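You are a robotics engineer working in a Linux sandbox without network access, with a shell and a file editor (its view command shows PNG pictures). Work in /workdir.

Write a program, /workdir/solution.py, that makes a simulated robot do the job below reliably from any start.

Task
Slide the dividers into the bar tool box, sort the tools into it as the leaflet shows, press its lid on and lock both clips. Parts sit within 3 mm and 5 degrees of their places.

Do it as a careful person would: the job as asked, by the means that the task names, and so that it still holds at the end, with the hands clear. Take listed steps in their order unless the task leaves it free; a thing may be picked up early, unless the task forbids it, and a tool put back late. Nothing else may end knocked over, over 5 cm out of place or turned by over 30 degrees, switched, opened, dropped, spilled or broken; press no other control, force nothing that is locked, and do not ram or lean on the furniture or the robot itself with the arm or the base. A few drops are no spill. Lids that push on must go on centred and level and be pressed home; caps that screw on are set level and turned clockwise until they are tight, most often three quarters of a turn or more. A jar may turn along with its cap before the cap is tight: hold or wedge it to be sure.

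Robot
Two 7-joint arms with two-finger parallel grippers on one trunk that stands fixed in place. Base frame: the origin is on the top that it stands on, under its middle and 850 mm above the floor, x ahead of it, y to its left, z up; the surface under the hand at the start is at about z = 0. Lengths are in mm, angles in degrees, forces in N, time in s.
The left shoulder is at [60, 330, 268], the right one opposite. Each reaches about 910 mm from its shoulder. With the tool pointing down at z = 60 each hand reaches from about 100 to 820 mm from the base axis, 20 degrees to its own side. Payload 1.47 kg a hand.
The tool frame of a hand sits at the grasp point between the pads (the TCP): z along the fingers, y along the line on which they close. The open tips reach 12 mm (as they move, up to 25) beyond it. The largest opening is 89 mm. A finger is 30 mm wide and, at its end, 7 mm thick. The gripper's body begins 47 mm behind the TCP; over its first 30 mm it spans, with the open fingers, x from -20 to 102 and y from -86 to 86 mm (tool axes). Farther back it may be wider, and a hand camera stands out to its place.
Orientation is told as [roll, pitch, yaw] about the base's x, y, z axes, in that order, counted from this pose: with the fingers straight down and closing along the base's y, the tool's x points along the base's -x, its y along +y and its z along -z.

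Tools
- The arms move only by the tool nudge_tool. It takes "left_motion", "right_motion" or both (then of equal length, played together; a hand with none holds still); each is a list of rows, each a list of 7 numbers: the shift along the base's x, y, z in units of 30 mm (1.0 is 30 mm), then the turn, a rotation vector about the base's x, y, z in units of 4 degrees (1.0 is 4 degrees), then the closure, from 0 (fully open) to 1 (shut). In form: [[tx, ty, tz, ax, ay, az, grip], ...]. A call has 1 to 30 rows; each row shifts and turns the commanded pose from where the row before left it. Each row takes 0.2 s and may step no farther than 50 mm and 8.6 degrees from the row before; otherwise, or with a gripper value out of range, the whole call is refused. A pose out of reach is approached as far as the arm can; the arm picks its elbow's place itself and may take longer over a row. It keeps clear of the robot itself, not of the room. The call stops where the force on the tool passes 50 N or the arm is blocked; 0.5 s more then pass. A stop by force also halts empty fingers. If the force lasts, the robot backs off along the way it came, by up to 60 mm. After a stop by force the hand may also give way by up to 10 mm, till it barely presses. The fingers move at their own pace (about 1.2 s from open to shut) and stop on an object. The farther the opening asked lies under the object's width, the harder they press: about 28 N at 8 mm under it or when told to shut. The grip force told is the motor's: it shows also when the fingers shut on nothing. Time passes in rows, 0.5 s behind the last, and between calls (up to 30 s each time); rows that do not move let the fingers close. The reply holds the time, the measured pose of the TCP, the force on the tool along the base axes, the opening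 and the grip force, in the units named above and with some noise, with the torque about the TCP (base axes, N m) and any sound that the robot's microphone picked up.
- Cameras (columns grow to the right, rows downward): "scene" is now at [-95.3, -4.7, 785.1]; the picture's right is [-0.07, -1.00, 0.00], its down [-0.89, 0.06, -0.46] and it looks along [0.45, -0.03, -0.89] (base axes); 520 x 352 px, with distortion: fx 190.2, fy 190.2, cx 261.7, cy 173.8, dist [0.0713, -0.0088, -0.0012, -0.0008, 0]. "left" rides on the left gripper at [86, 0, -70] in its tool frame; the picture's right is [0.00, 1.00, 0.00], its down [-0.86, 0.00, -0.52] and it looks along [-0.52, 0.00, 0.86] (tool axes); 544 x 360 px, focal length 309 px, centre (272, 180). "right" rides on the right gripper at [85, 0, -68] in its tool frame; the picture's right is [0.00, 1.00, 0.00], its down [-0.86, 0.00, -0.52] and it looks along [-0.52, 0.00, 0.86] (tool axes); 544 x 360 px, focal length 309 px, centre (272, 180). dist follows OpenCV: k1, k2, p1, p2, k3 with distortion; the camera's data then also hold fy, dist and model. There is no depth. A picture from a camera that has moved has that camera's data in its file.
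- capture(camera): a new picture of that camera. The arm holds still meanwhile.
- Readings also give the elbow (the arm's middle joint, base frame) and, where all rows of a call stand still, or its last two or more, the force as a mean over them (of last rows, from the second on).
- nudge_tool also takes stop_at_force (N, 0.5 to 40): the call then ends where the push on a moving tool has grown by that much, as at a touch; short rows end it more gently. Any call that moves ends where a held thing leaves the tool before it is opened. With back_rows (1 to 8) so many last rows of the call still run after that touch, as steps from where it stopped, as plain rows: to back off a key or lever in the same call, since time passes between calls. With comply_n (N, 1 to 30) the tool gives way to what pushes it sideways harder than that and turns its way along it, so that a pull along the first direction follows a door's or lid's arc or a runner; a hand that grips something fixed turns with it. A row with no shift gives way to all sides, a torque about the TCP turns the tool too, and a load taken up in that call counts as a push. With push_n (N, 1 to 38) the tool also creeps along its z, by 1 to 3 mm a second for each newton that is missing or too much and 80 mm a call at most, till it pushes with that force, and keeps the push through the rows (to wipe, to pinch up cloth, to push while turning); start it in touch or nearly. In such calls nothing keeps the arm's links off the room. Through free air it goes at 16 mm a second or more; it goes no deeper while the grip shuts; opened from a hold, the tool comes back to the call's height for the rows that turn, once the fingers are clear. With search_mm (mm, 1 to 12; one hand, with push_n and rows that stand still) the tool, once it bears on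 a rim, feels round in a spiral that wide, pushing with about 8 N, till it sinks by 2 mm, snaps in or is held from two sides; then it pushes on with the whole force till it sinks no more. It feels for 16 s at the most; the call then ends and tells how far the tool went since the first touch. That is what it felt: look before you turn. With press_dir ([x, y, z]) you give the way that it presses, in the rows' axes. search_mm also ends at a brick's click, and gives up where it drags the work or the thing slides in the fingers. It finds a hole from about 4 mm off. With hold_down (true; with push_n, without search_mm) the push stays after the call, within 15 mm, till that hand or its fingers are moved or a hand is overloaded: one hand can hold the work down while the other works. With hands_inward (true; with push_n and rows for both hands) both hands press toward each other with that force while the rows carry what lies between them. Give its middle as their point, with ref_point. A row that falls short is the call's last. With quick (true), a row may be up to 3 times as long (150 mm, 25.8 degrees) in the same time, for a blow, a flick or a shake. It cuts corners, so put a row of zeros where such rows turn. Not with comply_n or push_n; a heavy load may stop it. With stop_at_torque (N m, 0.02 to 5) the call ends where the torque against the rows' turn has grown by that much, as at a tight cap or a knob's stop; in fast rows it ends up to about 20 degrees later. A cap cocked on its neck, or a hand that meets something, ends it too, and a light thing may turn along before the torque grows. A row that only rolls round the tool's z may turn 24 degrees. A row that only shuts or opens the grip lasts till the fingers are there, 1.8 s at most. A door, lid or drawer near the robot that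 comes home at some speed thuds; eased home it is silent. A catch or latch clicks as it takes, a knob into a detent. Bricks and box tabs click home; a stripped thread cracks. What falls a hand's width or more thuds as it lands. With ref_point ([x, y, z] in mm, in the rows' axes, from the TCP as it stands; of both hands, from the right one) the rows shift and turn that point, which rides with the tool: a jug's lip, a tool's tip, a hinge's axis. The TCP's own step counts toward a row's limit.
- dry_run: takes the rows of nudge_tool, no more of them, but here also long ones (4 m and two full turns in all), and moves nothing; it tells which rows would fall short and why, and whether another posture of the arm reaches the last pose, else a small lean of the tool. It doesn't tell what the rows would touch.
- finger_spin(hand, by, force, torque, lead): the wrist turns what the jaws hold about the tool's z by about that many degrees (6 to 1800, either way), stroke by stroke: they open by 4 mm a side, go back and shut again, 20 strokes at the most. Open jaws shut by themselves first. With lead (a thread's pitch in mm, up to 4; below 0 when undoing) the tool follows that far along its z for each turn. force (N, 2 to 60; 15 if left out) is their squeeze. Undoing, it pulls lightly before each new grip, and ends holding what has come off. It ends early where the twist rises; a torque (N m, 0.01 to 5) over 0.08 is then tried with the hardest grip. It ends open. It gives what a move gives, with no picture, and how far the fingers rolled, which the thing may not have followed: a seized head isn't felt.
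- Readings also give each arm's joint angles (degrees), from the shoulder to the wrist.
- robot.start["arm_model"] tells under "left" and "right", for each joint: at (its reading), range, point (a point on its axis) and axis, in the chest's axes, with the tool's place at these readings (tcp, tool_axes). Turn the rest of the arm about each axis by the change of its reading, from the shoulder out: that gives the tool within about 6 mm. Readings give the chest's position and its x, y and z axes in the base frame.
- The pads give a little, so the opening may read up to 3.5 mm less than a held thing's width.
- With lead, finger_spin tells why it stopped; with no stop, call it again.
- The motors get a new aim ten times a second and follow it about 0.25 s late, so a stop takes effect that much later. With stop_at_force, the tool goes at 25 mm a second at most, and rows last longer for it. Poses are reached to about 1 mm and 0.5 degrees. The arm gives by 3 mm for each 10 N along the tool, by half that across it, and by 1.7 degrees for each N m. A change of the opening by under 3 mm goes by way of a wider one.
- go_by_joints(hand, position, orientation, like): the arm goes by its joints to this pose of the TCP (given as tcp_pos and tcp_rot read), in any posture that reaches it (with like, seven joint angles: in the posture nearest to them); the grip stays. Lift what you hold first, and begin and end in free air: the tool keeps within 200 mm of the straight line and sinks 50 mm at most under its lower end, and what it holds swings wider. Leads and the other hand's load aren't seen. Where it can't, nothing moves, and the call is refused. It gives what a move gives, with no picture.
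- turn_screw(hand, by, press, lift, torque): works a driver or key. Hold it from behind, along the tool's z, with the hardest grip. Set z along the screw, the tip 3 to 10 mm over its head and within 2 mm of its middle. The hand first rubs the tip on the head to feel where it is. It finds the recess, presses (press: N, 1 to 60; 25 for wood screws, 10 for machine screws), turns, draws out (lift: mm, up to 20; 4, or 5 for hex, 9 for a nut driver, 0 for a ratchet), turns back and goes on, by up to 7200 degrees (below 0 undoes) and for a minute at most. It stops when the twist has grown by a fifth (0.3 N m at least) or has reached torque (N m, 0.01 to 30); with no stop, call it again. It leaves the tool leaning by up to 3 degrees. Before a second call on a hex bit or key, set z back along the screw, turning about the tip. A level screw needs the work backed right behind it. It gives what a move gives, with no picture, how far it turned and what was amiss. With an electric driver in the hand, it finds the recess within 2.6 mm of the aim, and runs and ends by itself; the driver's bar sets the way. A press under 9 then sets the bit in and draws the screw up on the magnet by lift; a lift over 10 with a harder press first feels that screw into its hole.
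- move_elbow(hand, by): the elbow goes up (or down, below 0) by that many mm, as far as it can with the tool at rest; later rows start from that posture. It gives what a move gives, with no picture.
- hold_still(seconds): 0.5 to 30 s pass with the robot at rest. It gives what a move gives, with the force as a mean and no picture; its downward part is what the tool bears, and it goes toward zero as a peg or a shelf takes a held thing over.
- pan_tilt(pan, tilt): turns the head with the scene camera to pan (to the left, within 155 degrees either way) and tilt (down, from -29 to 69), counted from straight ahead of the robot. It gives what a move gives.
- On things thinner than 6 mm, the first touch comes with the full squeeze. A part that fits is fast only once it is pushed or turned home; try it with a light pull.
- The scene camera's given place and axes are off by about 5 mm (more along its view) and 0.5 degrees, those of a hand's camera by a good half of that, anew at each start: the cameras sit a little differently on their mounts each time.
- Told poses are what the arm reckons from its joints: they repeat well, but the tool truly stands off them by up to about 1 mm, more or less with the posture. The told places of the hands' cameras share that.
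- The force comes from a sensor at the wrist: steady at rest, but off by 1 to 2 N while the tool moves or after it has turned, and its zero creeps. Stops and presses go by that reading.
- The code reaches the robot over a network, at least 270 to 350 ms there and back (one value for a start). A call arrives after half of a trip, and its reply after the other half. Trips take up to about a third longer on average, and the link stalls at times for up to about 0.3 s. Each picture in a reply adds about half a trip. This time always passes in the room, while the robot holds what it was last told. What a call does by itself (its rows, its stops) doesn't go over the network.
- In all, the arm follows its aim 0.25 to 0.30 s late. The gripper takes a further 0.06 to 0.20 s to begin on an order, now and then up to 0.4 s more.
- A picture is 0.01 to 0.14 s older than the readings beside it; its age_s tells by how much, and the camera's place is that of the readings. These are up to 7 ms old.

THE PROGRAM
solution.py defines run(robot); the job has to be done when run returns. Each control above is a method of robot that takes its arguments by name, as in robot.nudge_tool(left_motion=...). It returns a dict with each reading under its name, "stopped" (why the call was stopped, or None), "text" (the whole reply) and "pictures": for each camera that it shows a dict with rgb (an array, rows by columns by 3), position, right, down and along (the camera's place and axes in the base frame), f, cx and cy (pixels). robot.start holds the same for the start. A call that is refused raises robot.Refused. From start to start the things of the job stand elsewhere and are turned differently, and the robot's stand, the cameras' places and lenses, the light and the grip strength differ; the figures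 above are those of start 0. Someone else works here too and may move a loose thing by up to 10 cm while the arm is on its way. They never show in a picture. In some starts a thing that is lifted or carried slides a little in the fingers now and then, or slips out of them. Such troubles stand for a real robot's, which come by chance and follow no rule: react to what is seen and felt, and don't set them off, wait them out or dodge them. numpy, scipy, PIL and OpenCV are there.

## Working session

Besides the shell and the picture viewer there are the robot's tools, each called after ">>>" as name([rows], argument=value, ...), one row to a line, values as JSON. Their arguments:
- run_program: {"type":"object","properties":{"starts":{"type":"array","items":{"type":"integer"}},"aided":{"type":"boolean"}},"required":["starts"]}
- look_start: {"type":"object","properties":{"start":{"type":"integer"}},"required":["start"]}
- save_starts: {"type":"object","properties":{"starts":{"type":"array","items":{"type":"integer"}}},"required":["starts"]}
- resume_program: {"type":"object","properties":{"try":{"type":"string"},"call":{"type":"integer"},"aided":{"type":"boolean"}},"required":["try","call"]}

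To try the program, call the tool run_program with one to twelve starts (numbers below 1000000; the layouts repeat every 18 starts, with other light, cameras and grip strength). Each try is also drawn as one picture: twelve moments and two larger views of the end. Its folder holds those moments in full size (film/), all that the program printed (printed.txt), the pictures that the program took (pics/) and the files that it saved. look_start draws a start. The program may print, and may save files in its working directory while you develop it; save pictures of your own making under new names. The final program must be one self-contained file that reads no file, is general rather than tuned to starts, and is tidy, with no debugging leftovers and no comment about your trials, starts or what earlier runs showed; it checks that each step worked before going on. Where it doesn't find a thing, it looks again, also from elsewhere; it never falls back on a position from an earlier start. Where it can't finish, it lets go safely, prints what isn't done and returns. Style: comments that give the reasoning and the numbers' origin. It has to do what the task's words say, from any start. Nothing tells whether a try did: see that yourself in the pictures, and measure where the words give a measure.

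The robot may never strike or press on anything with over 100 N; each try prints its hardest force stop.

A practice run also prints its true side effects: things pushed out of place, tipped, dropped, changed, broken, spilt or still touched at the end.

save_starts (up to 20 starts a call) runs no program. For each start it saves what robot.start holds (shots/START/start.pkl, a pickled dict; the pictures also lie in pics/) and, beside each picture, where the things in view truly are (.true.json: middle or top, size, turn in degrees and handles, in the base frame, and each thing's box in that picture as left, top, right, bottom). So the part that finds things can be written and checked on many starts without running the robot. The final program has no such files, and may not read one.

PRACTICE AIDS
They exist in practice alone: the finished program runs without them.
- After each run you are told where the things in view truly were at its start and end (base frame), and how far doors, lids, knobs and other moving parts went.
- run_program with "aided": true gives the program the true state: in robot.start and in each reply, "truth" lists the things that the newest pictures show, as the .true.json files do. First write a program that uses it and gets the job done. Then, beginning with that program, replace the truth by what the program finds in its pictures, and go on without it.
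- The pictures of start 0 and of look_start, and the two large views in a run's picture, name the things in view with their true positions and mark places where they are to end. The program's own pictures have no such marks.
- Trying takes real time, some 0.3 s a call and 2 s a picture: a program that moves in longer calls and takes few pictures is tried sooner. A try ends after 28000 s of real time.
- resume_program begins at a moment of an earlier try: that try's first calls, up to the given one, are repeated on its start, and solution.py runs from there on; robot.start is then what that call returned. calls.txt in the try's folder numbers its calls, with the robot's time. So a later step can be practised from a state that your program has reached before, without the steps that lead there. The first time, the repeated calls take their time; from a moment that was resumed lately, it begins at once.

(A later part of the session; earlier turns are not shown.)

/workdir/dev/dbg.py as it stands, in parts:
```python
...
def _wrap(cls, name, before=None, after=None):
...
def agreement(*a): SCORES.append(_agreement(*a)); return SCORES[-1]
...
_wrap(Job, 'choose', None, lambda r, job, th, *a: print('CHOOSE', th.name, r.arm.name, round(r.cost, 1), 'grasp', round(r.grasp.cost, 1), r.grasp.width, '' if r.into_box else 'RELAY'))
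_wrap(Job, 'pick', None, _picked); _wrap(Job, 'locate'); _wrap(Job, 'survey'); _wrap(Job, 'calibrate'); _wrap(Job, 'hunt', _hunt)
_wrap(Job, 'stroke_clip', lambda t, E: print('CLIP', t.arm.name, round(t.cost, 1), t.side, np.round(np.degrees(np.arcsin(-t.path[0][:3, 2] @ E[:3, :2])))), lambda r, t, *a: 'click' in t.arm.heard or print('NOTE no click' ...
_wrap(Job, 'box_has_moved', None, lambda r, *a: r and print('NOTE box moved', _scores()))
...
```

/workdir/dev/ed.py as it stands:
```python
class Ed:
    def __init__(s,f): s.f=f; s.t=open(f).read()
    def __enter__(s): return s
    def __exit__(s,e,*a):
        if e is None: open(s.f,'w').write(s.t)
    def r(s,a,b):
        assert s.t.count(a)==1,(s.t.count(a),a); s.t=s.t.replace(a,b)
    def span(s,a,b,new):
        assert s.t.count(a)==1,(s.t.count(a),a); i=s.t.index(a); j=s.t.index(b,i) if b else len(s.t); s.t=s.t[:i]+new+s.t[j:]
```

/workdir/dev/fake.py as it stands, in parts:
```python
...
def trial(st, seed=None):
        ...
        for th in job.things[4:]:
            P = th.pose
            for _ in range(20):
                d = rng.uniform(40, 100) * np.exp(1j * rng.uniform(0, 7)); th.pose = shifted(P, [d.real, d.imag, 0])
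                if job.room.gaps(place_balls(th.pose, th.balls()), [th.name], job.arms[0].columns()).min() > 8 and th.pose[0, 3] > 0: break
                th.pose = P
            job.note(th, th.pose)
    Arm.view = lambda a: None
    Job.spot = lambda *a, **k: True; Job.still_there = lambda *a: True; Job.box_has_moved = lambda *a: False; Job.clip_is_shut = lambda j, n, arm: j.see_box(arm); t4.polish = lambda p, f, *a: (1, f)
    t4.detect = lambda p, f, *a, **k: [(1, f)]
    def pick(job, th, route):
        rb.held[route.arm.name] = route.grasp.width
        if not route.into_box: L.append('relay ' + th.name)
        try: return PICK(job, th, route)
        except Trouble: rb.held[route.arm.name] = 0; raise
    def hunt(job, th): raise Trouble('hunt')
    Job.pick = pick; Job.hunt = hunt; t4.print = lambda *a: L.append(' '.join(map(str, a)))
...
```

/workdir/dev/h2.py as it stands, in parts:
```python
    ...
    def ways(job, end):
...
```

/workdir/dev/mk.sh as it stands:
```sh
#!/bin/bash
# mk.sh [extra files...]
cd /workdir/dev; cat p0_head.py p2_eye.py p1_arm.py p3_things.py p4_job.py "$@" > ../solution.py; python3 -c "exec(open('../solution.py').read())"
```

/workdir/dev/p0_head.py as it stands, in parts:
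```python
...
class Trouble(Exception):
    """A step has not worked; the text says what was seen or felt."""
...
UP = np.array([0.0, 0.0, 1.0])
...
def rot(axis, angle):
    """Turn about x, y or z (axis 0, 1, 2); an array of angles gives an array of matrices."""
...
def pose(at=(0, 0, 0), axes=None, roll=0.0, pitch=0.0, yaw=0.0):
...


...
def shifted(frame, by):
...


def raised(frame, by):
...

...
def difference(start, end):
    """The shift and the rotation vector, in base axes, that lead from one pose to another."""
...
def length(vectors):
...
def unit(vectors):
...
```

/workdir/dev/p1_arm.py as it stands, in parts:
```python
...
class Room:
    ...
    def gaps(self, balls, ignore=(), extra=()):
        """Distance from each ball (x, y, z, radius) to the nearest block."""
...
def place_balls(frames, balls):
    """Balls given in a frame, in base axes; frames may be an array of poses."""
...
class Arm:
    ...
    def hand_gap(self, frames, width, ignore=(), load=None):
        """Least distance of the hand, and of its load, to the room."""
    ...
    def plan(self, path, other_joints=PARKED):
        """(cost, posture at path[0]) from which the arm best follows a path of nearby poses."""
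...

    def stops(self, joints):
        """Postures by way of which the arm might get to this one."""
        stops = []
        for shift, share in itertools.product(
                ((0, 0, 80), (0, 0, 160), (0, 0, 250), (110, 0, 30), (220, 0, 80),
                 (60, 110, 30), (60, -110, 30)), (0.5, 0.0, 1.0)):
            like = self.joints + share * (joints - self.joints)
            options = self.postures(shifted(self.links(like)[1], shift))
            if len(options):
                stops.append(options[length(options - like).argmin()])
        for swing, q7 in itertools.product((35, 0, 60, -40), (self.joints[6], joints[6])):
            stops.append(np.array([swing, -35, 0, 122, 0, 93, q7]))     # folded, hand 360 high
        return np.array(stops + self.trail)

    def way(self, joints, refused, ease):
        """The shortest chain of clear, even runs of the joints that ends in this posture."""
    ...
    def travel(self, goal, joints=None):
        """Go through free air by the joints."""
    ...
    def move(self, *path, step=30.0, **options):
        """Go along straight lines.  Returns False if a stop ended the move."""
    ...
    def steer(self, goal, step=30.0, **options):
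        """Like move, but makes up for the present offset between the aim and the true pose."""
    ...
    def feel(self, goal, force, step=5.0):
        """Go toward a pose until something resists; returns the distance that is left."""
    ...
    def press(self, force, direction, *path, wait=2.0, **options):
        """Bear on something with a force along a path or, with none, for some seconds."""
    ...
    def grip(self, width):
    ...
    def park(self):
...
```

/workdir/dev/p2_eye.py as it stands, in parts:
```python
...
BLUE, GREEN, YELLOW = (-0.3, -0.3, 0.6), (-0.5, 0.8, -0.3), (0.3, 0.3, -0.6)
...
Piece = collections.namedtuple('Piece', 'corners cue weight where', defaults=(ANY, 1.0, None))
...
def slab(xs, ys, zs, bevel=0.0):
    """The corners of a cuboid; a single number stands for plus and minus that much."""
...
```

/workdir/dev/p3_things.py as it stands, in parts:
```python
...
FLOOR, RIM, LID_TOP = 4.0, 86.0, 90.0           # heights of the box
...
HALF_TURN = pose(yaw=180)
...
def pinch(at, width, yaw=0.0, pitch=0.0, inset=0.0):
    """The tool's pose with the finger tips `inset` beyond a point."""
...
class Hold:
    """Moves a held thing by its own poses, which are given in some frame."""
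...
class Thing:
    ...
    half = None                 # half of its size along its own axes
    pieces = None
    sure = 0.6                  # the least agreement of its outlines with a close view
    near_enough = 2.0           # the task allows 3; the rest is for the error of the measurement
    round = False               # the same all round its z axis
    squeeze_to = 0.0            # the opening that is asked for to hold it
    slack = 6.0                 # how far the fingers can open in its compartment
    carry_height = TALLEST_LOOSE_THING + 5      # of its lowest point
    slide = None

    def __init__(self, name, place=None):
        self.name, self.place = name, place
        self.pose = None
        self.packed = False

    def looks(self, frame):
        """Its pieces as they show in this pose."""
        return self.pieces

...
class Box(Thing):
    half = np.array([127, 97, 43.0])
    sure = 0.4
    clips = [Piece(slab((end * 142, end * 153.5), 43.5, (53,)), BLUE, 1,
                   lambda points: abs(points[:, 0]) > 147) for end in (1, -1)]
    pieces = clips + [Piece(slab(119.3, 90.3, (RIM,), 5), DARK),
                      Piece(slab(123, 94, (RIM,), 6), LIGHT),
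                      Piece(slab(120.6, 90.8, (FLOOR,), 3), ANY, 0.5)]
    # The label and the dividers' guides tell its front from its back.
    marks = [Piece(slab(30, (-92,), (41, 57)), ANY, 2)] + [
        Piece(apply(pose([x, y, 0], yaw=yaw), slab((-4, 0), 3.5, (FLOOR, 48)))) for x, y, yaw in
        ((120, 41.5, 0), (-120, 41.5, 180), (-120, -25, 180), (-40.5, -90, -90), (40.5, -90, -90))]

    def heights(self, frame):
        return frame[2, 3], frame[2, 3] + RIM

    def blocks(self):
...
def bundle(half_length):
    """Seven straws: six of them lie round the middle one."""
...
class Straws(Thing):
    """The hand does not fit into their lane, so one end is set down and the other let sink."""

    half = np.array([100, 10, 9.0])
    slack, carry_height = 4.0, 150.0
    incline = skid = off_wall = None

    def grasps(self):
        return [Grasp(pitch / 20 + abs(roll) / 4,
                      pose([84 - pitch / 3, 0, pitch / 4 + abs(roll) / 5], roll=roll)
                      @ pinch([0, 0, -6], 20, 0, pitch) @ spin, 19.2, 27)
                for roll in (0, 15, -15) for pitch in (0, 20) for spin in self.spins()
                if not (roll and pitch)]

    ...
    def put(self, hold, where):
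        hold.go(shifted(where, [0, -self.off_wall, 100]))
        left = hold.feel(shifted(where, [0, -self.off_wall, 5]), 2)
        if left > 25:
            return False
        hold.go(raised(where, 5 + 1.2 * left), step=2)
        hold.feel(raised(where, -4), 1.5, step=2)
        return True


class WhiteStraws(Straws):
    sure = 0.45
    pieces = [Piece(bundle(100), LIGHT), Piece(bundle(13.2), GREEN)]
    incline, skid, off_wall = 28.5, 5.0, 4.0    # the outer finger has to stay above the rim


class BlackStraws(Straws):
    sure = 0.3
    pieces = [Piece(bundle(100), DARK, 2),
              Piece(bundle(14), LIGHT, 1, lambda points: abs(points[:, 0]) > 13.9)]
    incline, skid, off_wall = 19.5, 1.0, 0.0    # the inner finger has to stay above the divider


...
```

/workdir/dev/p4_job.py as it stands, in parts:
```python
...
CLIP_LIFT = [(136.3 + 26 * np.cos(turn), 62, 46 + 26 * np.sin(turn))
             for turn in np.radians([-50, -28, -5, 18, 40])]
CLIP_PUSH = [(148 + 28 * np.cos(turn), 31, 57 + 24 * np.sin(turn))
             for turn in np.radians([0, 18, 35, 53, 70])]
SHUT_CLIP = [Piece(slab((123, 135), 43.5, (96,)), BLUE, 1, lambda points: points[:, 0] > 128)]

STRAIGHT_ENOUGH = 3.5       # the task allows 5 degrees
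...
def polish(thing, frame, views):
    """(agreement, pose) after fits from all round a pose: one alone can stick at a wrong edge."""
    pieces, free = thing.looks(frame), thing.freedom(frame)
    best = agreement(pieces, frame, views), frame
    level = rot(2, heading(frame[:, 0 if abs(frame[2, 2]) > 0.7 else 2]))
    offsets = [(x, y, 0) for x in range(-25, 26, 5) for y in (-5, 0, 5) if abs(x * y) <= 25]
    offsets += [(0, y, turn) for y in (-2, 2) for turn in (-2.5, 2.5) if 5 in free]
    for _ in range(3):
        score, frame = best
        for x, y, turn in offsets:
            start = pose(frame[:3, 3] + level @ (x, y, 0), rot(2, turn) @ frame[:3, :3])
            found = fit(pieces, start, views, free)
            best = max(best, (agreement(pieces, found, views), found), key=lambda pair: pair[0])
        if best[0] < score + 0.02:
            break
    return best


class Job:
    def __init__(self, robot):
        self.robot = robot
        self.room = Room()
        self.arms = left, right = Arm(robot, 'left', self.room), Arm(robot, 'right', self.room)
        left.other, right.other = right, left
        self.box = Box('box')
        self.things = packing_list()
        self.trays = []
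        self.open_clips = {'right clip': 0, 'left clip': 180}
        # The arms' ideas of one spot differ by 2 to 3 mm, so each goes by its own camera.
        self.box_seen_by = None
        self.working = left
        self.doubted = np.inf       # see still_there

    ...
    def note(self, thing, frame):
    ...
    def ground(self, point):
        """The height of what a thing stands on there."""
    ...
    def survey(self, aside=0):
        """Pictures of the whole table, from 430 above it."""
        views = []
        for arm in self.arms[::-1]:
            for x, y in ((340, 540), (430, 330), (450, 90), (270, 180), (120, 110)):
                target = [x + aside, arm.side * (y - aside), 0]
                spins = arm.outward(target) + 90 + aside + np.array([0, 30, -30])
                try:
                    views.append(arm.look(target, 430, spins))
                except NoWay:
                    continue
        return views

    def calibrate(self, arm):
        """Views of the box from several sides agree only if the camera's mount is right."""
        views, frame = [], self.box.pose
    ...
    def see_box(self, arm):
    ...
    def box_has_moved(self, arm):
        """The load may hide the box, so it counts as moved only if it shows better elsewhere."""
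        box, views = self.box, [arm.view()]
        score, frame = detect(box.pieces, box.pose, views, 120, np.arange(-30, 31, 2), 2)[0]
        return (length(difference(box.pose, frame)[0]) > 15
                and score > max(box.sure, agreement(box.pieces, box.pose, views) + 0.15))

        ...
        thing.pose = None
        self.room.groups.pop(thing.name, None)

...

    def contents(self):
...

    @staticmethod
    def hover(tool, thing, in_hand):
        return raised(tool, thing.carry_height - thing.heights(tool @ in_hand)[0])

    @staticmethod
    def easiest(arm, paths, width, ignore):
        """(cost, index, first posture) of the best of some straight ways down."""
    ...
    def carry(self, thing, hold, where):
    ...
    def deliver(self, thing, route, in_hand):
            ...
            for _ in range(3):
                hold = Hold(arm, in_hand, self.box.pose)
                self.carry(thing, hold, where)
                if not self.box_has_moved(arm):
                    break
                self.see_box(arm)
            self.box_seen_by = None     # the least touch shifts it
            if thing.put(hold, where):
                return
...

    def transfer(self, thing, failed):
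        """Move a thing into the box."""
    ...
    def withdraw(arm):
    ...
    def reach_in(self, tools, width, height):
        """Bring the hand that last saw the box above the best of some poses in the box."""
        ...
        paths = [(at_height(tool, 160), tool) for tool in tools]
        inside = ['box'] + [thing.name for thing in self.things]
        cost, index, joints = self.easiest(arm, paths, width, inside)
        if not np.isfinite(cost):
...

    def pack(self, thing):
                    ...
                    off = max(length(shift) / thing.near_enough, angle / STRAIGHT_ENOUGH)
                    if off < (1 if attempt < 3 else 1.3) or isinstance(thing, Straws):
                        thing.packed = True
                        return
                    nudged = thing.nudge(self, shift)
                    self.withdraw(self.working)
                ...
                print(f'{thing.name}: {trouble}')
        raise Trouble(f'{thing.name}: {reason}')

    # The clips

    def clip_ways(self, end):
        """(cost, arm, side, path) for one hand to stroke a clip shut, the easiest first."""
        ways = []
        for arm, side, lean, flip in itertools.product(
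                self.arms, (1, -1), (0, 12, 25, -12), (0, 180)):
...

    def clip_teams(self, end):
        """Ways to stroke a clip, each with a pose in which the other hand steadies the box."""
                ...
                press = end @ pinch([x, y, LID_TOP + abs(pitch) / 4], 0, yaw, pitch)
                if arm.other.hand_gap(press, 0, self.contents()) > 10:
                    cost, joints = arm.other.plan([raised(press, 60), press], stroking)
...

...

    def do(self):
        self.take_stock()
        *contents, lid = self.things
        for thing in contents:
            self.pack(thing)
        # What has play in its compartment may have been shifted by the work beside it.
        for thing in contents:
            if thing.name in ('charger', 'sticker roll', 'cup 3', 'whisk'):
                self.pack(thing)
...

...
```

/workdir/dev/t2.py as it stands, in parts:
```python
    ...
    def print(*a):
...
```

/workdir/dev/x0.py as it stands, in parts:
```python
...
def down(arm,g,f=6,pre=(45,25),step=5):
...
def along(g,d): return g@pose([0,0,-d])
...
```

```bash
cd /workdir/dev; python3 - <<'E'
from ed import Ed
with Ed('p1_arm.py') as e:
    e.r('''    def stops(self, joints):''', '''    def downward(self):
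        """The way to press so as to bear straight down.  A loaded arm also yields away from its
        shoulder, by 4 mm at 16 N, and would drag the box along."""
        return unit(-UP - 0.38 * unit((self.pose[:3, 3] - self.shoulder) * (1, 1, 0)))

    def stops(self, joints):''')
with Ed('p3_things.py') as e:
    e.r("28.5, 5.0, 4.0 ", "28.5, 6.3, 4.0 ")
    e.r("19.5, 1.0, 0.0 ", "19.5, 2.8, 0.0 ")
    e.r("    slide = None\n", "    slide = None\n    retrievable = True          # whether it can be taken out of its compartment again\n")
    e.r("    slack, carry_height = 4.0, 150.0\n", "    slack, carry_height, retrievable = 4.0, 150.0, False\n    near_enough = 2.6\n")
    e.r('''        hold.feel(raised(where, -4), 1.5, step=2)
        return True
''', '''        hold.feel(raised(where, -4), 1.5, step=2)
        return True

    def nudge(self, job, shift):
        """The shut fingers draw it along its lane; they lean so as to miss the other bundle."""
        if abs(shift[0]) < 1.6:
            return False
        top = pose([45, min(self.place[1, 3] + 7, 72), FLOOR + 19], roll=8)
        arm, tool = job.reach_in([top @ pinch([0, 0, 0], 0, yaw) for yaw in (90, -90)], 0, 70)
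        if arm.feel(raised(tool, 2), 3) > 2:
            return False
        arm.press(2.5, -UP)
        arm.press(2.5, -UP, tool, shifted(tool, -job.box.pose[:3, 0] * shift[0]))
        return True
''')
with Ed('p4_job.py') as e:
    e.r("score > max(box.sure, agreement", "score > max(0.6, agreement")
    e.span("            for _ in range(3):\n                hold = Hold", "            self.box_seen_by = None", '''            hold = Hold(arm, in_hand, self.box.pose)
            self.carry(thing, hold, where)
            if self.box_has_moved(arm):
                self.see_box(arm)
                hold.frame = self.box.pose
                self.carry(thing, hold, where)
''')
    e.r("if off < (1 if attempt < 3 else 1.3) or isinstance(thing, Straws):\n                        thing.packed = True\n                        return\n", "if off < (1 if attempt < 3 else 1.3):\n                        break\n")
    e.r('''                        continue
                self.transfer(thing, failed)''', '''                        continue
                    if not thing.retrievable:
                        print(f'{thing.name}: {length(shift):.1f} mm off, and out of reach')
                        break
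                self.transfer(thing, failed)''')
    e.r('''        raise Trouble(f'{thing.name}: {reason}')
''', '''        else:
            raise Trouble(f'{thing.name}: {reason}')
        thing.packed = True
''')
    e.span("        ways = []\n", "    def clip_teams", '''        ways, inside = [], ['box'] + [thing.name for thing in self.things]
        for arm, side, (lean, yaw) in itertools.product(self.arms, (1, -1), CLIP_STANCES):
            beside = np.array([(156, 62, 128), *CLIP_LIFT, (176, 60, 60)]) - lean / np.array([np.inf, 2.4, 7])
            tips = pose(roll=-side * lean) @ pinch([0, 0, 0], 0, yaw)
            path = np.array([end @ pose([x, side * y, z]) @ tips for x, y, z in [*beside, *CLIP_PUSH]])
            gap = arm.hand_gap(path, 0, inside).min()
            cost = arm.plan(path[[0, 1, -1]])[0] if gap > 4 else np.inf
            if np.isfinite(cost):
                ways.append((cost + (max(lean / 2, -2 * lean) + max(30 - gap, 0)) / 10, arm, side, path))
        return sorted(ways, key=lambda way: way[0])

''')
    e.r("SHUT_CLIP = [Piece(slab((123, 135), 43.5, (96,)), BLUE, 1, lambda points: points[:, 0] > 128)]\n", '''# The hand's lean away from the clip's side and its yaw, as far as they keep it off the lid.
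CLIP_STANCES = [(0, 0), (0, 180), (12, 0), (12, 180), (25, 180), (-12, 0), (-12, 180)]
''')
    e.r("arm.other.hand_gap(press, 0, self.contents()) > 10", "arm.other.hand_gap(press, 0, self.everything()) > 10")
    e.r("ways, inside = [], ['box'] + [thing.name for thing in self.things]", "ways = []")
    e.r("arm.hand_gap(path, 0, inside)", "arm.hand_gap(path, 0, self.everything())")
    e.r("        inside = ['box'] + [thing.name for thing in self.things]\n", "")
    e.r("self.easiest(arm, paths, width, inside)", "self.easiest(arm, paths, width, self.everything())")
    e.r('''    @staticmethod
    def hover(''', '''    def everything(self):
        return ['box'] + [thing.name for thing in self.things]

    @staticmethod
    def hover(''')
    e.span("    @staticmethod\n    def stroke_clip", "    def do(self)", '''    def make_room(self):
        """If a clip is too near the robot's own body, slide the box out by its rim.

        It stays well within the 50 mm and 30 degrees by which things may end out of place.
        """
        def cost(frame):
            near = min(frame, frame @ HALF_TURN, key=lambda end: end[0, 0])
            return min((team.cost for team in self.clip_teams(near)), default=np.inf)

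        def room(frame):
            balls = place_balls(frame, Box.footprint)
            return self.room.gaps(balls, self.contents(), self.room.ground[1:]).min()

        origin = self.box.pose
        if cost(origin) < 9:
            return
        frames = [shifted(origin, rot(2, toward) @ (32, 0, 0)) @ pose(yaw=yaw)
                  for yaw in (0, 20, -20) for toward in (0, 45, -45)]
        frames = [frame for frame in frames if room(frame) > min(8, room(origin) - 1)]
        goal = min([origin] + frames, key=cost)
        if goal is origin:
            return
        grasps = [pinch([x, y, RIM - 14], 4, yaw) for yaw in (0, 180)
                  for x, y in ((0, 92), (70, 92), (-70, 92), (81, -92))]
        options = []
        for arm, grasp in itertools.product(self.arms, grasps):
            path = np.array([raised(origin @ grasp, 65), origin @ grasp, goal @ grasp])
            if arm.hand_gap(path, 24, self.contents()).min() > 10:
                options.append((*arm.plan(path), arm, grasp))
        effort, joints, arm, grasp = min(options, key=lambda option: option[0], default=[np.inf] * 4)
        if not np.isfinite(effort):
            return
        self.see_box(arm)
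        tool = self.box.pose @ grasp
        arm.grip(24)
        arm.travel(raised(tool, 65), joints)
        try:
            if arm.feel(tool, 3) < 3:
                arm.grip(0)
                arm.feel(goal @ grasp, 6, step=3)
        finally:
            arm.grip(24)
            self.withdraw(arm)
        self.note(self.box, goal)
        self.see_box(arm)
        for thing in self.things:
            if thing.packed:
                self.note(thing, self.box.pose @ thing.place)

    @staticmethod
    def stroke_clip(team, end, hanging):
        """The box slides at 1 N and a clip takes 5, so the other hand bears down on the lid."""
        arm, helper = team.arm, team.arm.other
        above, lift, corner, push = team.path[0], team.path[1:6], team.path[6], team.path[7:]
        inward, sideways = -end[:3, 0], -team.side * end[:3, 1]
        arm.park()
        arm.grip(0)
        helper.grip(0)
        helper.travel(raised(team.press, 60), team.press_joints)
        helper.steer(raised(team.press, 8), step=15)
        helper.press(16, helper.downward(), hold_down=True)
        try:
            arm.travel(above, team.joints)
            if hanging and arm.feel(lift[0], 4) < 3:
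                arm.press(4, sideways, wait=4)
                arm.press(4, sideways, *lift)
                arm.move(shifted(arm.aim, -8 * sideways), step=4)
            else:
                arm.move(above, shifted(above, -20 * inward))
            if arm.move(corner, push[0], stop_at_force=8):
                arm.press(5, inward, wait=3)
                arm.press(5, inward, *push)
                for force in (8, 13):
                    if 'click' not in arm.heard:
                        arm.press(force, inward, wait=1.4)
            arm.move(shifted(arm.aim, -8 * inward), step=4)
            arm.move(raised(arm.aim, 25), above, step=15)
            arm.park()
        finally:
            helper.move(shifted(helper.aim, -12 * helper.downward()), step=2)
            helper.move(raised(helper.aim, 60))

    def lock(self, name):
        """A clip clicks as it locks.  One that has only been raised stays up and is pushed anew."""
        hanging = True
        for attempt in range(5):
            end = self.box.pose @ pose(yaw=self.open_clips[name])
            teams = self.clip_teams(end)
            if not teams:
                break
            team = teams[attempt // 2 % len(teams)]
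            team.arm.heard = ''
            try:
                self.stroke_clip(team, end, hanging)
            except Trouble as trouble:
                print(f'{name}: {trouble}')
            views = [self.see_box(team.arm.other)]
            end = self.box.pose @ pose(yaw=self.open_clips[name])
            # A hanging clip agrees with its outline by 0.95, a locked one by 0.55 at the most.
            hanging = agreement(Box.clips[:1], end, views) > 0.72
            if 'click' in team.arm.heard and not hanging:
                del self.open_clips[name]
                return

''')
    e.r('''        for thing in contents:
            self.pack(thing)
        # What''', '''        for thing in contents:
            if isinstance(thing, Whisk):    # it would roll if the box were moved later
                self.make_room()
            self.pack(thing)
        # What''')
with Ed('p3_things.py') as e:
    e.r('''    # The label and the dividers' guides''', '''    footprint = np.array([(x, y, 5, 0) for x in range(-154, 155, 14) for y in range(-96, 97, 12)
                          if abs(x) < 130 or abs(y) < 50], float)
    # The label and the dividers' guides''')
with Ed('dbg.py') as e:
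    e.r("lambda t, E: print('CLIP', t.arm.name,", "lambda t, E, h: print('CLIP', h, t.arm.name,")
    e.r("_wrap(Job, 'pick', None", "_wrap(Job, 'make_room', lambda j: setattr(SPY, 'b0', j.box.pose), lambda r, j: j.box.pose is SPY.b0 or print('NOTE room', *difference(SPY.b0, j.box.pose))); _wrap(Job, 'pick', None")
with Ed('fake.py') as e:
    e.r("Job.clip_is_shut = lambda j, n, arm: j.see_box(arm);", "t4.agreement = lambda *a: 0;")
E
timeout 550 python3 fake.py 1 14 16 7 2>&1 | uniq | head -30 | cut -c1-250
```

```text
1 9s calls 280 ref 0 views 10
14 16s calls 299 ref 0 views 10
16 12s calls 293 ref 0 views 10
7 15s calls 300 ref 0 views 10
```

```bash
cd /workdir/dev; python3 - <<'E'
from ed import Ed
with Ed('p4_job.py') as e:
    e.r('''        self.see_box(arm)
        for thing in self.things:
            if thing.packed:
                self.note(thing, self.box.pose @ thing.place)
''', '''        self.see_box(arm)
''')
    e.r('''        self.box_seen_by = arm
        return view''', '''        self.box_seen_by = arm
        for thing in self.things:
            if thing.packed:
                self.note(thing, self.box.pose @ thing.place)
        return view''')
with Ed('fake.py') as e:
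    e.r("        try: job.lock(th) if", "        if not isinstance(th, str) and th.name == 'whisk':\n            b = job.box.pose; job.make_room(); b is job.box.pose or L.append(f'room {difference(b, job.box.pose)[0][:2]} {difference(b, job.box.pose)[1][2]:.0f}')\n        try: job.lock(th) if")
E
timeout 550 python3 fake.py 1 14 16 7 2>&1 | uniq | head -30 | cut -c1-250; bash mk.sh dbg.py
```

```text
1 11s calls 280 ref 0 views 10
14 33s calls 329 ref 0 views 10 | room [32.  0.] 20 | whisk: the left arm finds no clear way to [ 11. 200. 210.] x2 | relay whisk
16 19s calls 303 ref 0 views 10 | room [32.  0.] -20
7 16s calls 300 ref 0 views 10
```

```bash
cd /workdir/dev; cat > h3.py <<'E'

def HOOK():
    WhiteStraws.skid += 6; BlackStraws.skid -= 6
E
bash mk.sh dbg.py h3.py
```

```text
(no output)
```

>>> run_program(starts=[14,1,16,9,10,11], aided=true)

```text
start 14: the program ran to its end; ended at 1170 s after 587 calls; force stops 0; side effects: none; picture: runs/033_start14/film.png
truly, at the start (base frame, mm): bar tool box middle [203.0, -126.0, 43.0], turned -177.0 degrees; long divider middle [295.0, 321.0, 34.0], turned 0.0 degrees; cross divider middle [370.0, 281.0, 34.0], turned 0.0 degrees; cross divider middle [220.0, 281.0, 34.0], turned 0.0 degrees; short divider middle [200.0, 241.0, 34.0], turned 0.0 degrees; sticker roll middle [193.0, 158.0, 26.0], turned 34.0 degrees; spare charger middle [392.0, -69.0, 29.0], turned -75.0 degrees; cased whisk middle [28.0, 203.0, 53.0], turned 99.0 degrees; straw bundle middle [293.0, -274.0, 15.0], turned -2.0 degrees; straw bundle middle [278.0, -311.0, 15.0], turned -2.0 degrees; small measuring cup middle [235.0, 390.0, 24.0], turned -37.0 degrees; small measuring cup middle [182.0, 25.0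, 24.0], turned -92.0 degrees; small measuring cup middle [427.0, 215.0, 30.0], turned 139.0 degrees; tool box lid middle [279.0, -431.0, 24.0], turned -2.0 degrees; left lid clip middle [341.0, -118.0, 58.0], turned to 149.6 degrees (shut 0.0, open 150.0); tool box leaflet middle [596.0, -122.0, 133.0], turned -90.0 degrees
truly, at the end (base frame, mm): bar tool box middle [229.0, -93.0, 43.0], turned -156.0 degrees; long divider middle [247.0, -131.0, 32.0], turned 24.0 degrees; cross divider middle [257.0, -54.0, 32.0], turned -66.0 degrees; cross divider middle [183.0, -87.0, 32.0], turned 114.0 degrees; short divider middle [294.0, -38.0, 32.0], turned -156.0 degrees; sticker roll middle [279.0, -6.0, 24.0], turned -33.0 degrees; spare charger middle [308.0, -69.0, 33.0], turned 24.0 degrees; cased whisk middle [145.0, -103.0, 31.0], turned -156.0 degrees; straw bundle middle [253.0, -147.0, 13.0], turned -156.0 degrees; straw bundle middle [261.0, -166.0, 13.0], turned 23.0 degrees; small measuring cup middle [220.0, -71.0, 56.0], turned -13.0 degrees; small measuring cup middle [220.0, -71.0, 42.0], turned 22.0 degrees; small measuring cup middle [220.0, -71.0, 28.0], turned 180.0 degrees; tool box lid middle [229.0, -93.0, 97.0], turned 24.0 degrees; water pitcher lid middle [566.0, 438.0, 288.0], turned -111.0 degrees; right tool tray middle [280.0, -395.0, 5.0], turned -92.0 degrees
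truly, parts that move: left lid clip turns from 0 (shut) to 150 (open) degrees: 149.6 at the start, -0 to 150 on the way, -0 at the end; right lid clip turns from 0 (shut) to 150 (open) degrees: 149.6 at the start, -0 to 150 on the way, -0 at the end; middle bench drawer slides from 0 (shut) to 340 (open) mm: 0 at the start, 0 to 0 on the way, 0 at the end; left bench drawer slides from 0 (shut) to 340 (open) mm: 0 at the start, 0 to 0 on the way, 0 at the end

start 1: the program ran to its end; ended at 824 s after 512 calls; force stops 0; side effects: none; picture: runs/033_start1/film.png
truly, at the start (base frame, mm): bar tool box middle [243.0, -99.0, 43.0], turned -4.0 degrees; long divider middle [345.0, 371.0, 34.0], turned 0.0 degrees; cross divider middle [420.0, 331.0, 34.0], turned 0.0 degrees; cross divider middle [270.0, 331.0, 34.0], turned 0.0 degrees; short divider middle [250.0, 291.0, 34.0], turned 0.0 degrees; sticker roll middle [116.0, 70.0, 20.0], turned 76.0 degrees; spare charger middle [267.0, 152.0, 35.0], turned -72.0 degrees; cased whisk middle [278.0, 489.0, 53.0], turned 59.0 degrees; straw bundle middle [433.0, -101.0, 9.0], turned -93.0 degrees; straw bundle middle [368.0, -292.0, 15.0], turned -4.0 degrees; small measuring cup middle [99.0, 206.0, 24.0], turned -113.0 degrees; small measuring cup middle [386.0, 55.0, 24.0], turned -8.0 degrees; small measuring cup middle [424.0, 237.0, 30.0], turned -102.0 degrees; tool box lid middle [365.0, -412.0, 24.0], turned -4.0 degrees; right lid clip middle [381.0, -108.0, 58.0], turned to 149.6 degrees (shut 0.0, open 150.0); tool box leaflet middle [624.0, 7.0, 133.0], turned -93.0 degrees
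truly, at the end (base frame, mm): bar tool box middle [241.0, -102.0, 43.0], turned -4.0 degrees; long divider middle [244.0, -61.0, 32.0], turned -4.0 degrees; cross divider middle [199.0, -124.0, 32.0], turned -94.0 degrees; cross divider middle [279.0, -131.0, 32.0], turned -94.0 degrees; short divider middle [159.0, -121.0, 32.0], turned -4.0 degrees; sticker roll middle [147.0, -155.0, 24.0], turned 90.0 degrees; spare charger middle [161.0, -87.0, 33.0], turned 176.0 degrees; cased whisk middle [278.0, 489.0, 53.0], turned 59.0 degrees; straw bundle middle [433.0, -101.0, 9.0], turned -93.0 degrees; straw bundle middle [368.0, -292.0, 15.0], turned -4.0 degrees; small measuring cup middle [99.0, 206.0, 24.0], turned -113.0 degrees; small measuring cup middle [386.0, 55.0, 24.0], turned -8.0 degrees; small measuring cup middle [424.0, 237.0, 30.0], turned -102.0 degrees; tool box lid middle [365.0, -412.0, 24.0], turned -4.0 degrees; water pitcher lid middle [616.0, 488.0, 288.0], turned -111.0 degrees
truly, parts that move: right lid clip turns from 0 (shut) to 150 (open) degrees: 149.6 at the start, 149.6 to 149.8 on the way, 149.8 at the end; left lid clip turns from 0 (shut) to 150 (open) degrees: 149.6 at the start, 149.6 to 149.8 on the way, 149.8 at the end; middle bench drawer slides from 0 (shut) to 340 (open) mm: 0 at the start, 0 to 0 on the way, 0 at the end

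start 16: the program ran to its end; ended at 1094 s after 544 calls; force stops 0; side effects: none; picture: runs/033_start16/film.png
truly, at the start (base frame, mm): bar tool box middle [232.0, -72.0, 43.0], turned 6.0 degrees; long divider middle [345.0, 371.0, 34.0], turned 0.0 degrees; cross divider middle [420.0, 331.0, 34.0], turned 0.0 degrees; cross divider middle [270.0, 331.0, 34.0], turned 0.0 degrees; short divider middle [250.0, 291.0, 34.0], turned 0.0 degrees; sticker roll middle [290.0, 246.0, 26.0], turned -91.0 degrees; spare charger middle [376.0, 201.0, 35.0], turned 84.0 degrees; cased whisk middle [424.0, 267.0, 59.0], turned 2.0 degrees; straw bundle middle [353.0, -253.0, 15.0], turned 0.0 degrees; straw bundle middle [339.0, -291.0, 15.0], turned 0.0 degrees; small measuring cup middle [325.0, 485.0, 24.0], turned 142.0 degrees; small measuring cup middle [460.0, 166.0, 30.0], turned 140.0 degrees; small measuring cup middle [58.0, 88.0, 24.0], turned -112.0 degrees; tool box lid middle [345.0, -411.0, 24.0], turned 0.0 degrees; right lid clip middle [370.0, -58.0, 58.0], turned to 149.6 degrees (shut 0.0, open 150.0); water pitcher lid middle [616.0, 488.0, 288.0], turned -111.0 degrees
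truly, at the end (base frame, mm): bar tool box middle [268.0, -79.0, 43.0], turned -14.0 degrees; long divider middle [276.0, -38.0, 32.0], turned -14.0 degrees; cross divider middle [222.0, -94.0, 32.0], turned -103.0 degrees; cross divider middle [301.0, -112.0, 32.0], turned -103.0 degrees; short divider middle [183.0, -84.0, 32.0], turned -14.0 degrees; sticker roll middle [176.0, -116.0, 24.0], turned 55.0 degrees; spare charger middle [190.0, -51.0, 33.0], turned 166.0 degrees; cased whisk middle [339.0, -121.0, 31.0], turned -14.0 degrees; straw bundle middle [282.0, -21.0, 13.0], turned -14.0 degrees; straw bundle middle [288.0, -1.0, 13.0], turned -14.0 degrees; small measuring cup middle [263.0, -102.0, 42.0], turned 91.0 degrees; small measuring cup middle [262.0, -102.0, 28.0], turned 162.0 degrees; small measuring cup middle [262.0, -103.0, 56.0], turned -168.0 degrees; tool box lid middle [268.0, -79.0, 97.0], turned -14.0 degrees; water pitcher lid middle [616.0, 488.0, 288.0], turned -111.0 degrees
truly, parts that move: right lid clip turns from 0 (shut) to 150 (open) degrees: 149.6 at the start, -0 to 150 on the way, -0 at the end; left lid clip turns from 0 (shut) to 150 (open) degrees: 149.6 at the start, -0 to 150 on the way, -0 at the end; middle bench drawer slides from 0 (shut) to 340 (open) mm: 0 at the start, 0 to 0 on the way, 0 at the end

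start 9: the program ran to its end; ended at 968 s after 485 calls; force stops 0; side effects: none; picture: runs/033_start9/film.png
truly, at the start (base frame, mm): bar tool box middle [379.0, -60.0, 43.0], turned 18.0 degrees; long divider middle [364.0, 355.0, 34.0], turned -3.0 degrees; cross divider middle [437.0, 311.0, 34.0], turned -3.0 degrees; cross divider middle [287.0, 319.0, 34.0], turned -3.0 degrees; short divider middle [265.0, 280.0, 34.0], turned -3.0 degrees; sticker roll middle [22.0, 197.0, 20.0], turned -141.0 degrees; spare charger middle [353.0, 444.0, 29.0], turned 155.0 degrees; cased whisk middle [135.0, 104.0, 53.0], turned -67.0 degrees; straw bundle middle [385.0, -243.0, 15.0], turned -2.0 degrees; straw bundle middle [370.0, -280.0, 15.0], turned -2.0 degrees; small measuring cup middle [248.0, 147.0, 30.0], turned -113.0 degrees; small measuring cup middle [343.0, 142.0, 30.0], turned -88.0 degrees; small measuring cup middle [444.0, 224.0, 30.0], turned -150.0 degrees; tool box lid middle [372.0, -401.0, 24.0], turned -2.0 degrees; water pitcher lid middle [616.0, 488.0, 288.0], turned -111.0 degrees; right lid clip middle [511.0, -17.0, 58.0], turned to 149.6 degrees (shut 0.0, open 150.0)
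truly, at the end (base frame, mm): bar tool box middle [382.0, -63.0, 43.0], turned 19.0 degrees; long divider middle [368.0, -23.0, 32.0], turned 19.0 degrees; cross divider middle [352.0, -99.0, 32.0], turned -71.0 degrees; cross divider middle [428.0, -74.0, 32.0], turned 109.0 degrees; short divider middle [314.0, -112.0, 32.0], turned 19.0 degrees; sticker roll middle [325.0, -144.0, 24.0], turned -33.0 degrees; spare charger middle [303.0, -81.0, 33.0], turned -162.0 degrees; cased whisk middle [479.0, -57.0, 31.0], turned -161.0 degrees; straw bundle middle [363.0, -7.0, 13.0], turned 18.0 degrees; straw bundle middle [357.0, 13.0, 13.0], turned 19.0 degrees; small measuring cup middle [390.0, -86.0, 42.0], turned -148.0 degrees; small measuring cup middle [390.0, -86.0, 28.0], turned -51.0 degrees; small measuring cup middle [390.0, -86.0, 56.0], turned 173.0 degrees; tool box lid middle [382.0, -63.0, 97.0], turned 19.0 degrees; water pitcher lid middle [616.0, 488.0, 288.0], turned -111.0 degrees
truly, parts that move: right lid clip turns from 0 (shut) to 150 (open) degrees: 149.6 at the start, -0 to 150 on the way, -0 at the end; left lid clip turns from 0 (shut) to 150 (open) degrees: 149.6 at the start, -0 to 150 on the way, -0 at the end; middle bench drawer slides from 0 (shut) to 340 (open) mm: 0 at the start, 0 to 0 on the way, 0 at the end; left bench drawer slides from 0 (shut) to 340 (open) mm: 0 at the start, 0 to 0 on the way, 0 at the end

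start 10: the program ran to its end; ended at 762 s after 390 calls; force stops 0; side effects: none; picture: runs/033_start10/film.png
truly, at the start (base frame, mm): bar tool box middle [289.0, -200.0, 43.0], turned 170.0 degrees; long divider middle [295.0, 271.0, 34.0], turned 0.0 degrees; cross divider middle [370.0, 231.0, 34.0], turned 0.0 degrees; cross divider middle [220.0, 231.0, 34.0], turned 0.0 degrees; short divider middle [200.0, 191.0, 34.0], turned 0.0 degrees; sticker roll middle [497.0, 170.0, 20.0], turned -169.0 degrees; spare charger middle [274.0, -26.0, 29.0], turned 142.0 degrees; cased whisk middle [400.0, 145.0, 59.0], turned -90.0 degrees; straw bundle middle [296.0, -356.0, 15.0], turned 0.0 degrees; straw bundle middle [283.0, -394.0, 15.0], turned 0.0 degrees; small measuring cup middle [191.0, 90.0, 30.0], turned -159.0 degrees; small measuring cup middle [6.0, 149.0, 24.0], turned 7.0 degrees; small measuring cup middle [324.0, 353.0, 24.0], turned -84.0 degrees; tool box lid middle [289.0, -514.0, 24.0], turned 0.0 degrees; left lid clip middle [425.0, -225.0, 58.0], turned to 149.6 degrees (shut 0.0, open 150.0); water pitcher lid middle [566.0, 388.0, 288.0], turned -111.0 degrees
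truly, at the end (base frame, mm): bar tool box middle [289.0, -199.0, 43.0], turned 168.0 degrees; long divider middle [282.0, -239.0, 32.0], turned -12.0 degrees; cross divider middle [334.0, -182.0, 32.0], turned -101.0 degrees; cross divider middle [255.0, -166.0, 32.0], turned 79.0 degrees; short divider middle [374.0, -191.0, 32.0], turned -12.0 degrees; sticker roll middle [382.0, -158.0, 24.0], turned 106.0 degrees; spare charger middle [368.0, -223.0, 33.0], turned 168.0 degrees; cased whisk middle [217.0, -160.0, 31.0], turned 168.0 degrees; straw bundle middle [296.0, -356.0, 15.0], turned 0.0 degrees; straw bundle middle [271.0, -275.0, 13.0], turned -11.0 degrees; small measuring cup middle [295.0, -174.0, 28.0], turned -115.0 degrees; small measuring cup middle [296.0, -174.0, 56.0], turned 140.0 degrees; small measuring cup middle [295.0, -174.0, 42.0], turned -24.0 degrees; tool box lid middle [289.0, -514.0, 24.0], turned 0.0 degrees; water pitcher lid middle [566.0, 388.0, 288.0], turned -111.0 degrees; right tool tray middle [289.0, -478.0, 5.0], turned -90.0 degrees
truly, parts that move: left lid clip turns from 0 (shut) to 150 (open) degrees: 149.6 at the start, 149.6 to 150 on the way, 150 at the end; right lid clip turns from 0 (shut) to 150 (open) degrees: 149.6 at the start, 149.6 to 150 on the way, 150 at the end

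start 11: the program ran to its end; ended at 1017 s after 491 calls; force stops 0; side effects: none; picture: runs/033_start11/film.png
truly, at the start (base frame, mm): bar tool box middle [217.0, -91.0, 43.0], turned -96.0 degrees; long divider middle [307.0, 336.0, 34.0], turned 1.0 degrees; cross divider middle [383.0, 298.0, 34.0], turned 1.0 degrees; cross divider middle [233.0, 294.0, 34.0], turned 1.0 degrees; short divider middle [214.0, 254.0, 34.0], turned 1.0 degrees; sticker roll middle [110.0, 206.0, 20.0], turned 0.0 degrees; spare charger middle [388.0, 136.0, 35.0], turned 149.0 degrees; cased whisk middle [400.0, -48.0, 53.0], turned -71.0 degrees; straw bundle middle [285.0, -302.0, 15.0], turned 2.0 degrees; straw bundle middle [272.0, -340.0, 15.0], turned 2.0 degrees; small measuring cup middle [228.0, 114.0, 30.0], turned 14.0 degrees; small measuring cup middle [434.0, 245.0, 30.0], turned 74.0 degrees; small measuring cup middle [313.0, 124.0, 30.0], turned -128.0 degrees; tool box lid middle [282.0, -460.0, 24.0], turned 2.0 degrees; tool box leaflet middle [591.0, -80.0, 133.0], turned -93.0 degrees; water pitcher lid middle [566.0, 438.0, 288.0], turned -111.0 degrees
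truly, at the end (base frame, mm): bar tool box middle [212.0, -99.0, 43.0], turned -97.0 degrees; long divider middle [253.0, -103.0, 32.0], turned -97.0 degrees; cross divider middle [192.0, -55.0, 32.0], turned -7.0 degrees; cross divider middle [183.0, -135.0, 32.0], turned -7.0 degrees; short divider middle [197.0, -15.0, 32.0], turned -98.0 degrees; sticker roll middle [164.0, -11.0, 24.0], turned -2.0 degrees; spare charger middle [230.0, -19.0, 33.0], turned 83.0 degrees; cased whisk middle [177.0, -176.0, 31.0], turned -97.0 degrees; straw bundle middle [272.0, -104.0, 13.0], turned -98.0 degrees; straw bundle middle [291.0, -108.0, 13.0], turned 82.0 degrees; small measuring cup middle [188.0, -97.0, 28.0], turned 44.0 degrees; small measuring cup middle [187.0, -97.0, 56.0], turned 1.0 degrees; small measuring cup middle [187.0, -97.0, 42.0], turned 99.0 degrees; tool box lid middle [212.0, -99.0, 97.0], turned 83.0 degrees; water pitcher lid middle [566.0, 438.0, 288.0], turned -111.0 degrees; right tool tray middle [280.0, -424.0, 5.0], turned -88.0 degrees
truly, parts that move: right lid clip turns from 0 (shut) to 150 (open) degrees: 149.6 at the start, -0 to 150 on the way, -0 at the end; left lid clip turns from 0 (shut) to 150 (open) degrees: 149.6 at the start, -0 to 150 on the way, -0 at the end; left bench drawer slides from 0 (shut) to 340 (open) mm: 0 at the start, 0 to 0 on the way, 0 at the end
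```

```bash
cd /workdir/dev; sed -i "s/cur.append('I' + re.sub(r'^INSPECT \[a-z \]+(\\\\d )?', ' ', l)/cur.append('I' + re.sub(r'^INSPECT [a-z ]+(\\\\d )?(\\\\S+) [0-9. ]*', r'\\\\2', l)/" sum.py; python3 sum.py 33 | cut -c1-700
```

```text
== 1 {stok}{lon#45[0,0,0]}{lef#71[0,0,0]}{rig#92[-1,-1,0]}{sho#113[1,0,0]}
   charger#134|I0.91[ 2.1 2.2 0 ] 2.7 t([2,1,0],0,0)|I0.91[-0.3 1. 0 ] 0.1 t([0,1,0],0,0)

   sticker roll#168|REF x8|I0.88[-8.2 -0.5 0 ] 0.0 t([-9,-1,0],0,0)|REF x12|!NoWay the left arm finds no clear way to [ 147. -155. |I0.87[-8.7 -0.4 0 ] 0.0 t([-9,-1,0],0,0)|REF x12|!NoWay the left arm finds no clear way to [ 147. -155. |I0.88[-8.7 -0.5 0 ] 0.0 t([-9,-1,0],0,0)|REF x12|!NoWay the left arm finds no clear way to [ 147. -155. |I0.88[-7.4 -0.4 0 ] 0.0 t([-9,-1,0],0,0)|REF x12|!NoWay the left arm finds no clear way to [ 147. -155. |I0.89[-8.1 -0.5 0 ] 0.0 t([-9,-1,0],0,0)|REF x12|!NoWay the left arm finds no clear way to [ 147. -155. |I0.88[-8.6 -0.5 0 ] 0.0 t([-9,-1,0],0,0)|REF x12|!NoWay the left arm finds no clear way to [ 147. -155. |I0.88[-8.7 -0.5 0 ] 0.0 t([-9,-1,0],0,0)|RE
== 9 {stok}
   long#44|L6.8|I0.88[0  0.4 2.8] 0.1 t([0,0,0],0,0)|L9.9|I0.88[0  0.3 0 ] 0.0 t([-1,1,0],0,0)
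{lef#81[1,0,0]}{rig#106[0,0,0]}
   short#131|L14.2|I0.89[0 0 10.2] 0.0 t([0,0,0],0,0)|L9.5|I0.89[ 0. -0.5 0 ] 0.5 t([0,0,0],0,0)
{cha#162[1,0,0]}
   sticker roll#186|RELAY x2|REF x4|L6.6|I0.86[-6.  0.7 0 ] 0.0 t([-6,0,0],0,0)|I0.89[ 0.1 -0.2 0 ] 0.0 t([0,-1,0],0,0)
{cup#243[-1,-1,0]}{cup#262[0,1,0]}{cup#286[-1,0,0]}
   whisk#305|L11.6|I0.84[-0.1 -0.2 0 ] 1.9 t([-1,0,0],90,-2)

   white straws#331|I0.88[ 5.1 -0.9 0 ] 0.7 t([5,0,0],0,-1)|I0.88[-0.3 -0.6 0 ] 1.1 t([-1,0,0],0,-1)

   black straws#366|I0.89[-6.3 2.5 0 ] 0.1 t([-6,1,0],0,-1)|I0.89[-0.1 1. 0 ] 0.1 t([-1,1,0],0,-1)
{cha#397[0,0,0]}
   sticker roll#399|I0.98[ 0.8 -0.5 0 ] 0.0 t([1,0,0],0,0)
{cup#401[-1,0,0]}{whi#403[-1,0,0]}{lid#405[0,0,0]}
   right clip#427|CLIP True left 0.9 1 [0. 0.]

   left clip#450|CLIP True right 0.7 -1 [0. 0.]|VERDICT {'whisk': ([13, 0, 0], 90, 0)} [-0.0, -0.0]|real 1526 cpu 56
== 10 {stok}{lon#45[-1,-1,0]}{lef#71[-1,0,0]}{rig#93[1,1,0]}{sho#119[0,0,0]}{cha#140[0,-1,0]}{sti#164[0,-1,0]}{cup#194[1,0,0]}{cup#213[0,0,0]}{cup#238[0,0,0]}
   whisk#267|L11.1|I0.89[-7.3 0.6 0 ] 0.1 t([-4,2,0],90,0)|I0.90[-0.8 1.7 0 ] 0.3 t([-1,2,0],90,-1)

   white straws#301|I0.90[-4.2 0.7 0 ] 1.7 t([-5,-2,0],0,0)|!NoWay the right arm fell short|I0.89[ 2.2 0.8 0 ] 2.0 t([2,-1,0],0,1)

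   black straws#337|!NoWay no hand can get at the black straws x24|!Trouble black straws: no hand can get at the black str|VERDICT {'black straws': ([2, 19, 0], 0, 1), 'lid': ([-66, 308, -73], 0, 12)} [150.0, 150.0]|real 1016 cpu 59
== 11 {stok}{lon#48[1,-1,0]}{lef#74[1,0,0]}{rig#95[0,0,0]}{sho#122[1,0,0]}
   charger#147|I0.94[ 1.7 -1.9 0 ] 1.2 t([1,-2,0],0,0)|I0.94[-0.2 -0.9 0 ] 0.2 t([0,0,0],0,0)

   sticker roll#178|RELAY x2|I0.92[-6.2 -2.3 0 ] 0.0 t([-6,-2,0],0,0)|I0.94[ 0.3 -1.2 0 ] 0.0 t([0,-1,0],0,0)
{cup#229[0,2,0]}{cup#253[0,0,0]}{cup#277[1,-1,0]}
   whisk#298|L15.8|I0.84[-6.4 6.2 0 ] 2.7 t([-7,7,0],90,3)|I0.82[ 0.2 2.2 0 ] 0.3 t([0,2,0],90,0)|I0.84[ 1.6 1.7 0 ] 0.5 t([2,1,0],90,0)
{whi#345[-2,-3,0]}
   black straws#366|I0.85[-5.8 0.4 0 ] 0.5 t([-7,0,0],0,0)|I0.88[-2.2 0.7 0 ] 0.4 t([-3,0,0],0,0)
{cha#398[-1,-2,0]}
   sticker roll#400|I0.98[ 0.5 -1.4 0 ] 0.0 t([0,-2,0],0,0)
{cup#402[1,-1,0]}
   whisk#404|I0.85[ 1.7 1.5 0 ] 0.5 t([1,1,0],90,0)|I0.86[ 1.1 0.3 0 ] 0.1 t([1,1,0],90,0)

   lid#417|L14.0|I0.71[ 0. 0. -0.] 0.0 t([0,0,0],0,0)

   right clip#439|CLIP True right 2.3 1 [ 0. 25.]

   left clip#462|CLIP True left 1.9 -1 [0. 0.]|VERDICT {'black straws': ([-3, 1, 0], 0, -1)} [-0.0, -0.0]|real 1542 cpu 49
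== 14 
   stock|REF x12|!NoWay the right arm finds no clear way to [ 203. -164.
{lon#59[-1,1,0]}{lef#85[0,0,0]}
   right cross#110|REF x12|!NoWay the left arm finds no clear way to [230. 280. 16|I0.92[0.9 0. 0. ] 0.2 t([0,0,0],0,0)
{sho#150[0,0,0]}
   charger#176|RELAY x2|I0.93[-0.7 1.6 0 ] 1.0 t([-2,0,0],0,0)

   sticker roll#220|I0.98[-6.9 -1.4 0 ] 0.0 t([-7,-1,0],0,0)|I0.99[ 0.1 -2.3 0 ] 0.0 t([0,-2,0],0,0)|I0.98[-0.1 -1.1 0 ] 0.0 t([0,0,0],0,0)
{cup#267[-2,0,0]}{cup#290[0,1,0]}
   cup 3#309|I1.00[-0.8 -0.2 0 ] 0.0 t([0,0,0],0,0)|NOTE room [23.3 24.2 0. ] [ 0.  0. 19.6]

   whisk#342|REF x3|L9.2|I0.89[10.8 0.2 0 ] 1.1 t([11,1,0],90,1)|I0.90[-3.7 0.6 0 ] 0.2 t([-3,2,0],90,-1)|I0.88[ 0.5 -0.1 0 ] 0.3 t([1,0,0],90,-1)

   white straws#392|I0.87[-4.4 -1.1 0 ] 2.7 t([-4,-2,0],0,-1)|I0.88[-0.7 -1.1 0 ] 0.6 t([0,-2,0],0,-1)

   black straws#427|I0.89[-5.9 2. 0 ] 0.1 t([-6,0,0],0,-1)|I0.89[-2.4 2.3 0 ] 0.2 t([-3,-1,0],0,0)|I0.90[-0.1 4.1 0 ] 3.1 t([-1,0,0],0,0)
{cha#472[-1,1,0]}
   sticker roll#474|I0.98[-0.9 -1. 0 ] 0.0 t([0,-1,0],0,0)
{cup#476[0,0,0]}{whi#478[1,0,0]}
   lid#480|L7.9|I0.90[ 0. 0. -0.] 0.0 t([0,0,0],0,0)

   right clip#506|CLIP True right 14.5 -1 [0. 0.]

   left clip#531|CLIP True left 1.4 -1 [0. 0.]|VERDICT {} [-0.0, -0.0]|real 1803 cpu 59
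== 16 
   stock|REF x12|!NoWay the left arm finds no clear way to [ 145. -121. 

   long#57|L9.2|I0.89[0  0.7 5.2] 0.0 t([-1,1,0],0,0)|L9.0|I0.90[0  0.4 0 ] 0.0 t([-1,0,0],0,0)
{lef#94[1,-1,0]}{rig#116[0,0,0]}{sho#137[-1,-1,0]}{cha#162[-1,0,0]}{sti#186[1,-1,0]}{cup#221[0,0,0]}{cup#244[2,1,0]}
   cup 3#265|!Lost it slipped out of the right hand|HUNT cup 3|I0.98[ 0.4 -0.1 0 ] 0.0 t([1,0,0],0,0)|NOTE room [31.2 -2.4 0. ] [ 0.  0. -19.9]

   whisk#342|L11.4|I0.87[-4.3 1.5 0 ] 0.5 t([-5,2,0],90,0)|I0.87[-2.1 -0.2 0 ] 0.9 t([-2,0,0],90,0)|I0.87[-1.8 0.5 0 ] 0.3 t([-2,1,0],90,0)

   white straws#386|I0.86[ 3.6 -3.5 0 ] 1.1 t([4,-3,0],0,-1)|I0.87[ 0.8 -2.2 0 ] 4.2 t([1,-3,0],0,-1)

   black straws#421|I0.86[-6.1 2.7 0 ] 0.2 t([-6,0,0],0,0)|I0.86[0  0.7 0 ] 0.2 t([-1,1,0],0,0)
{cha#452[-1,0,0]}
   sticker roll#454|I0.92[ 1.1 -0.6 0 ] 0.0 t([1,0,0],0,0)
{cup#456[1,1,0]}{whi#458[-2,1,0]}
   lid#460|L8.4|I0.88[ 0. 0. -0.] 0.0 t([0,0,0],0,0)

   right clip#482|CLIP True left 0.3 1 [0. 0.]

   left clip#505|CLIP True left 2.4 -1 [0. 0.]|VERDICT {} [-0.0, -0.0]|real 1627 cpu 54
```

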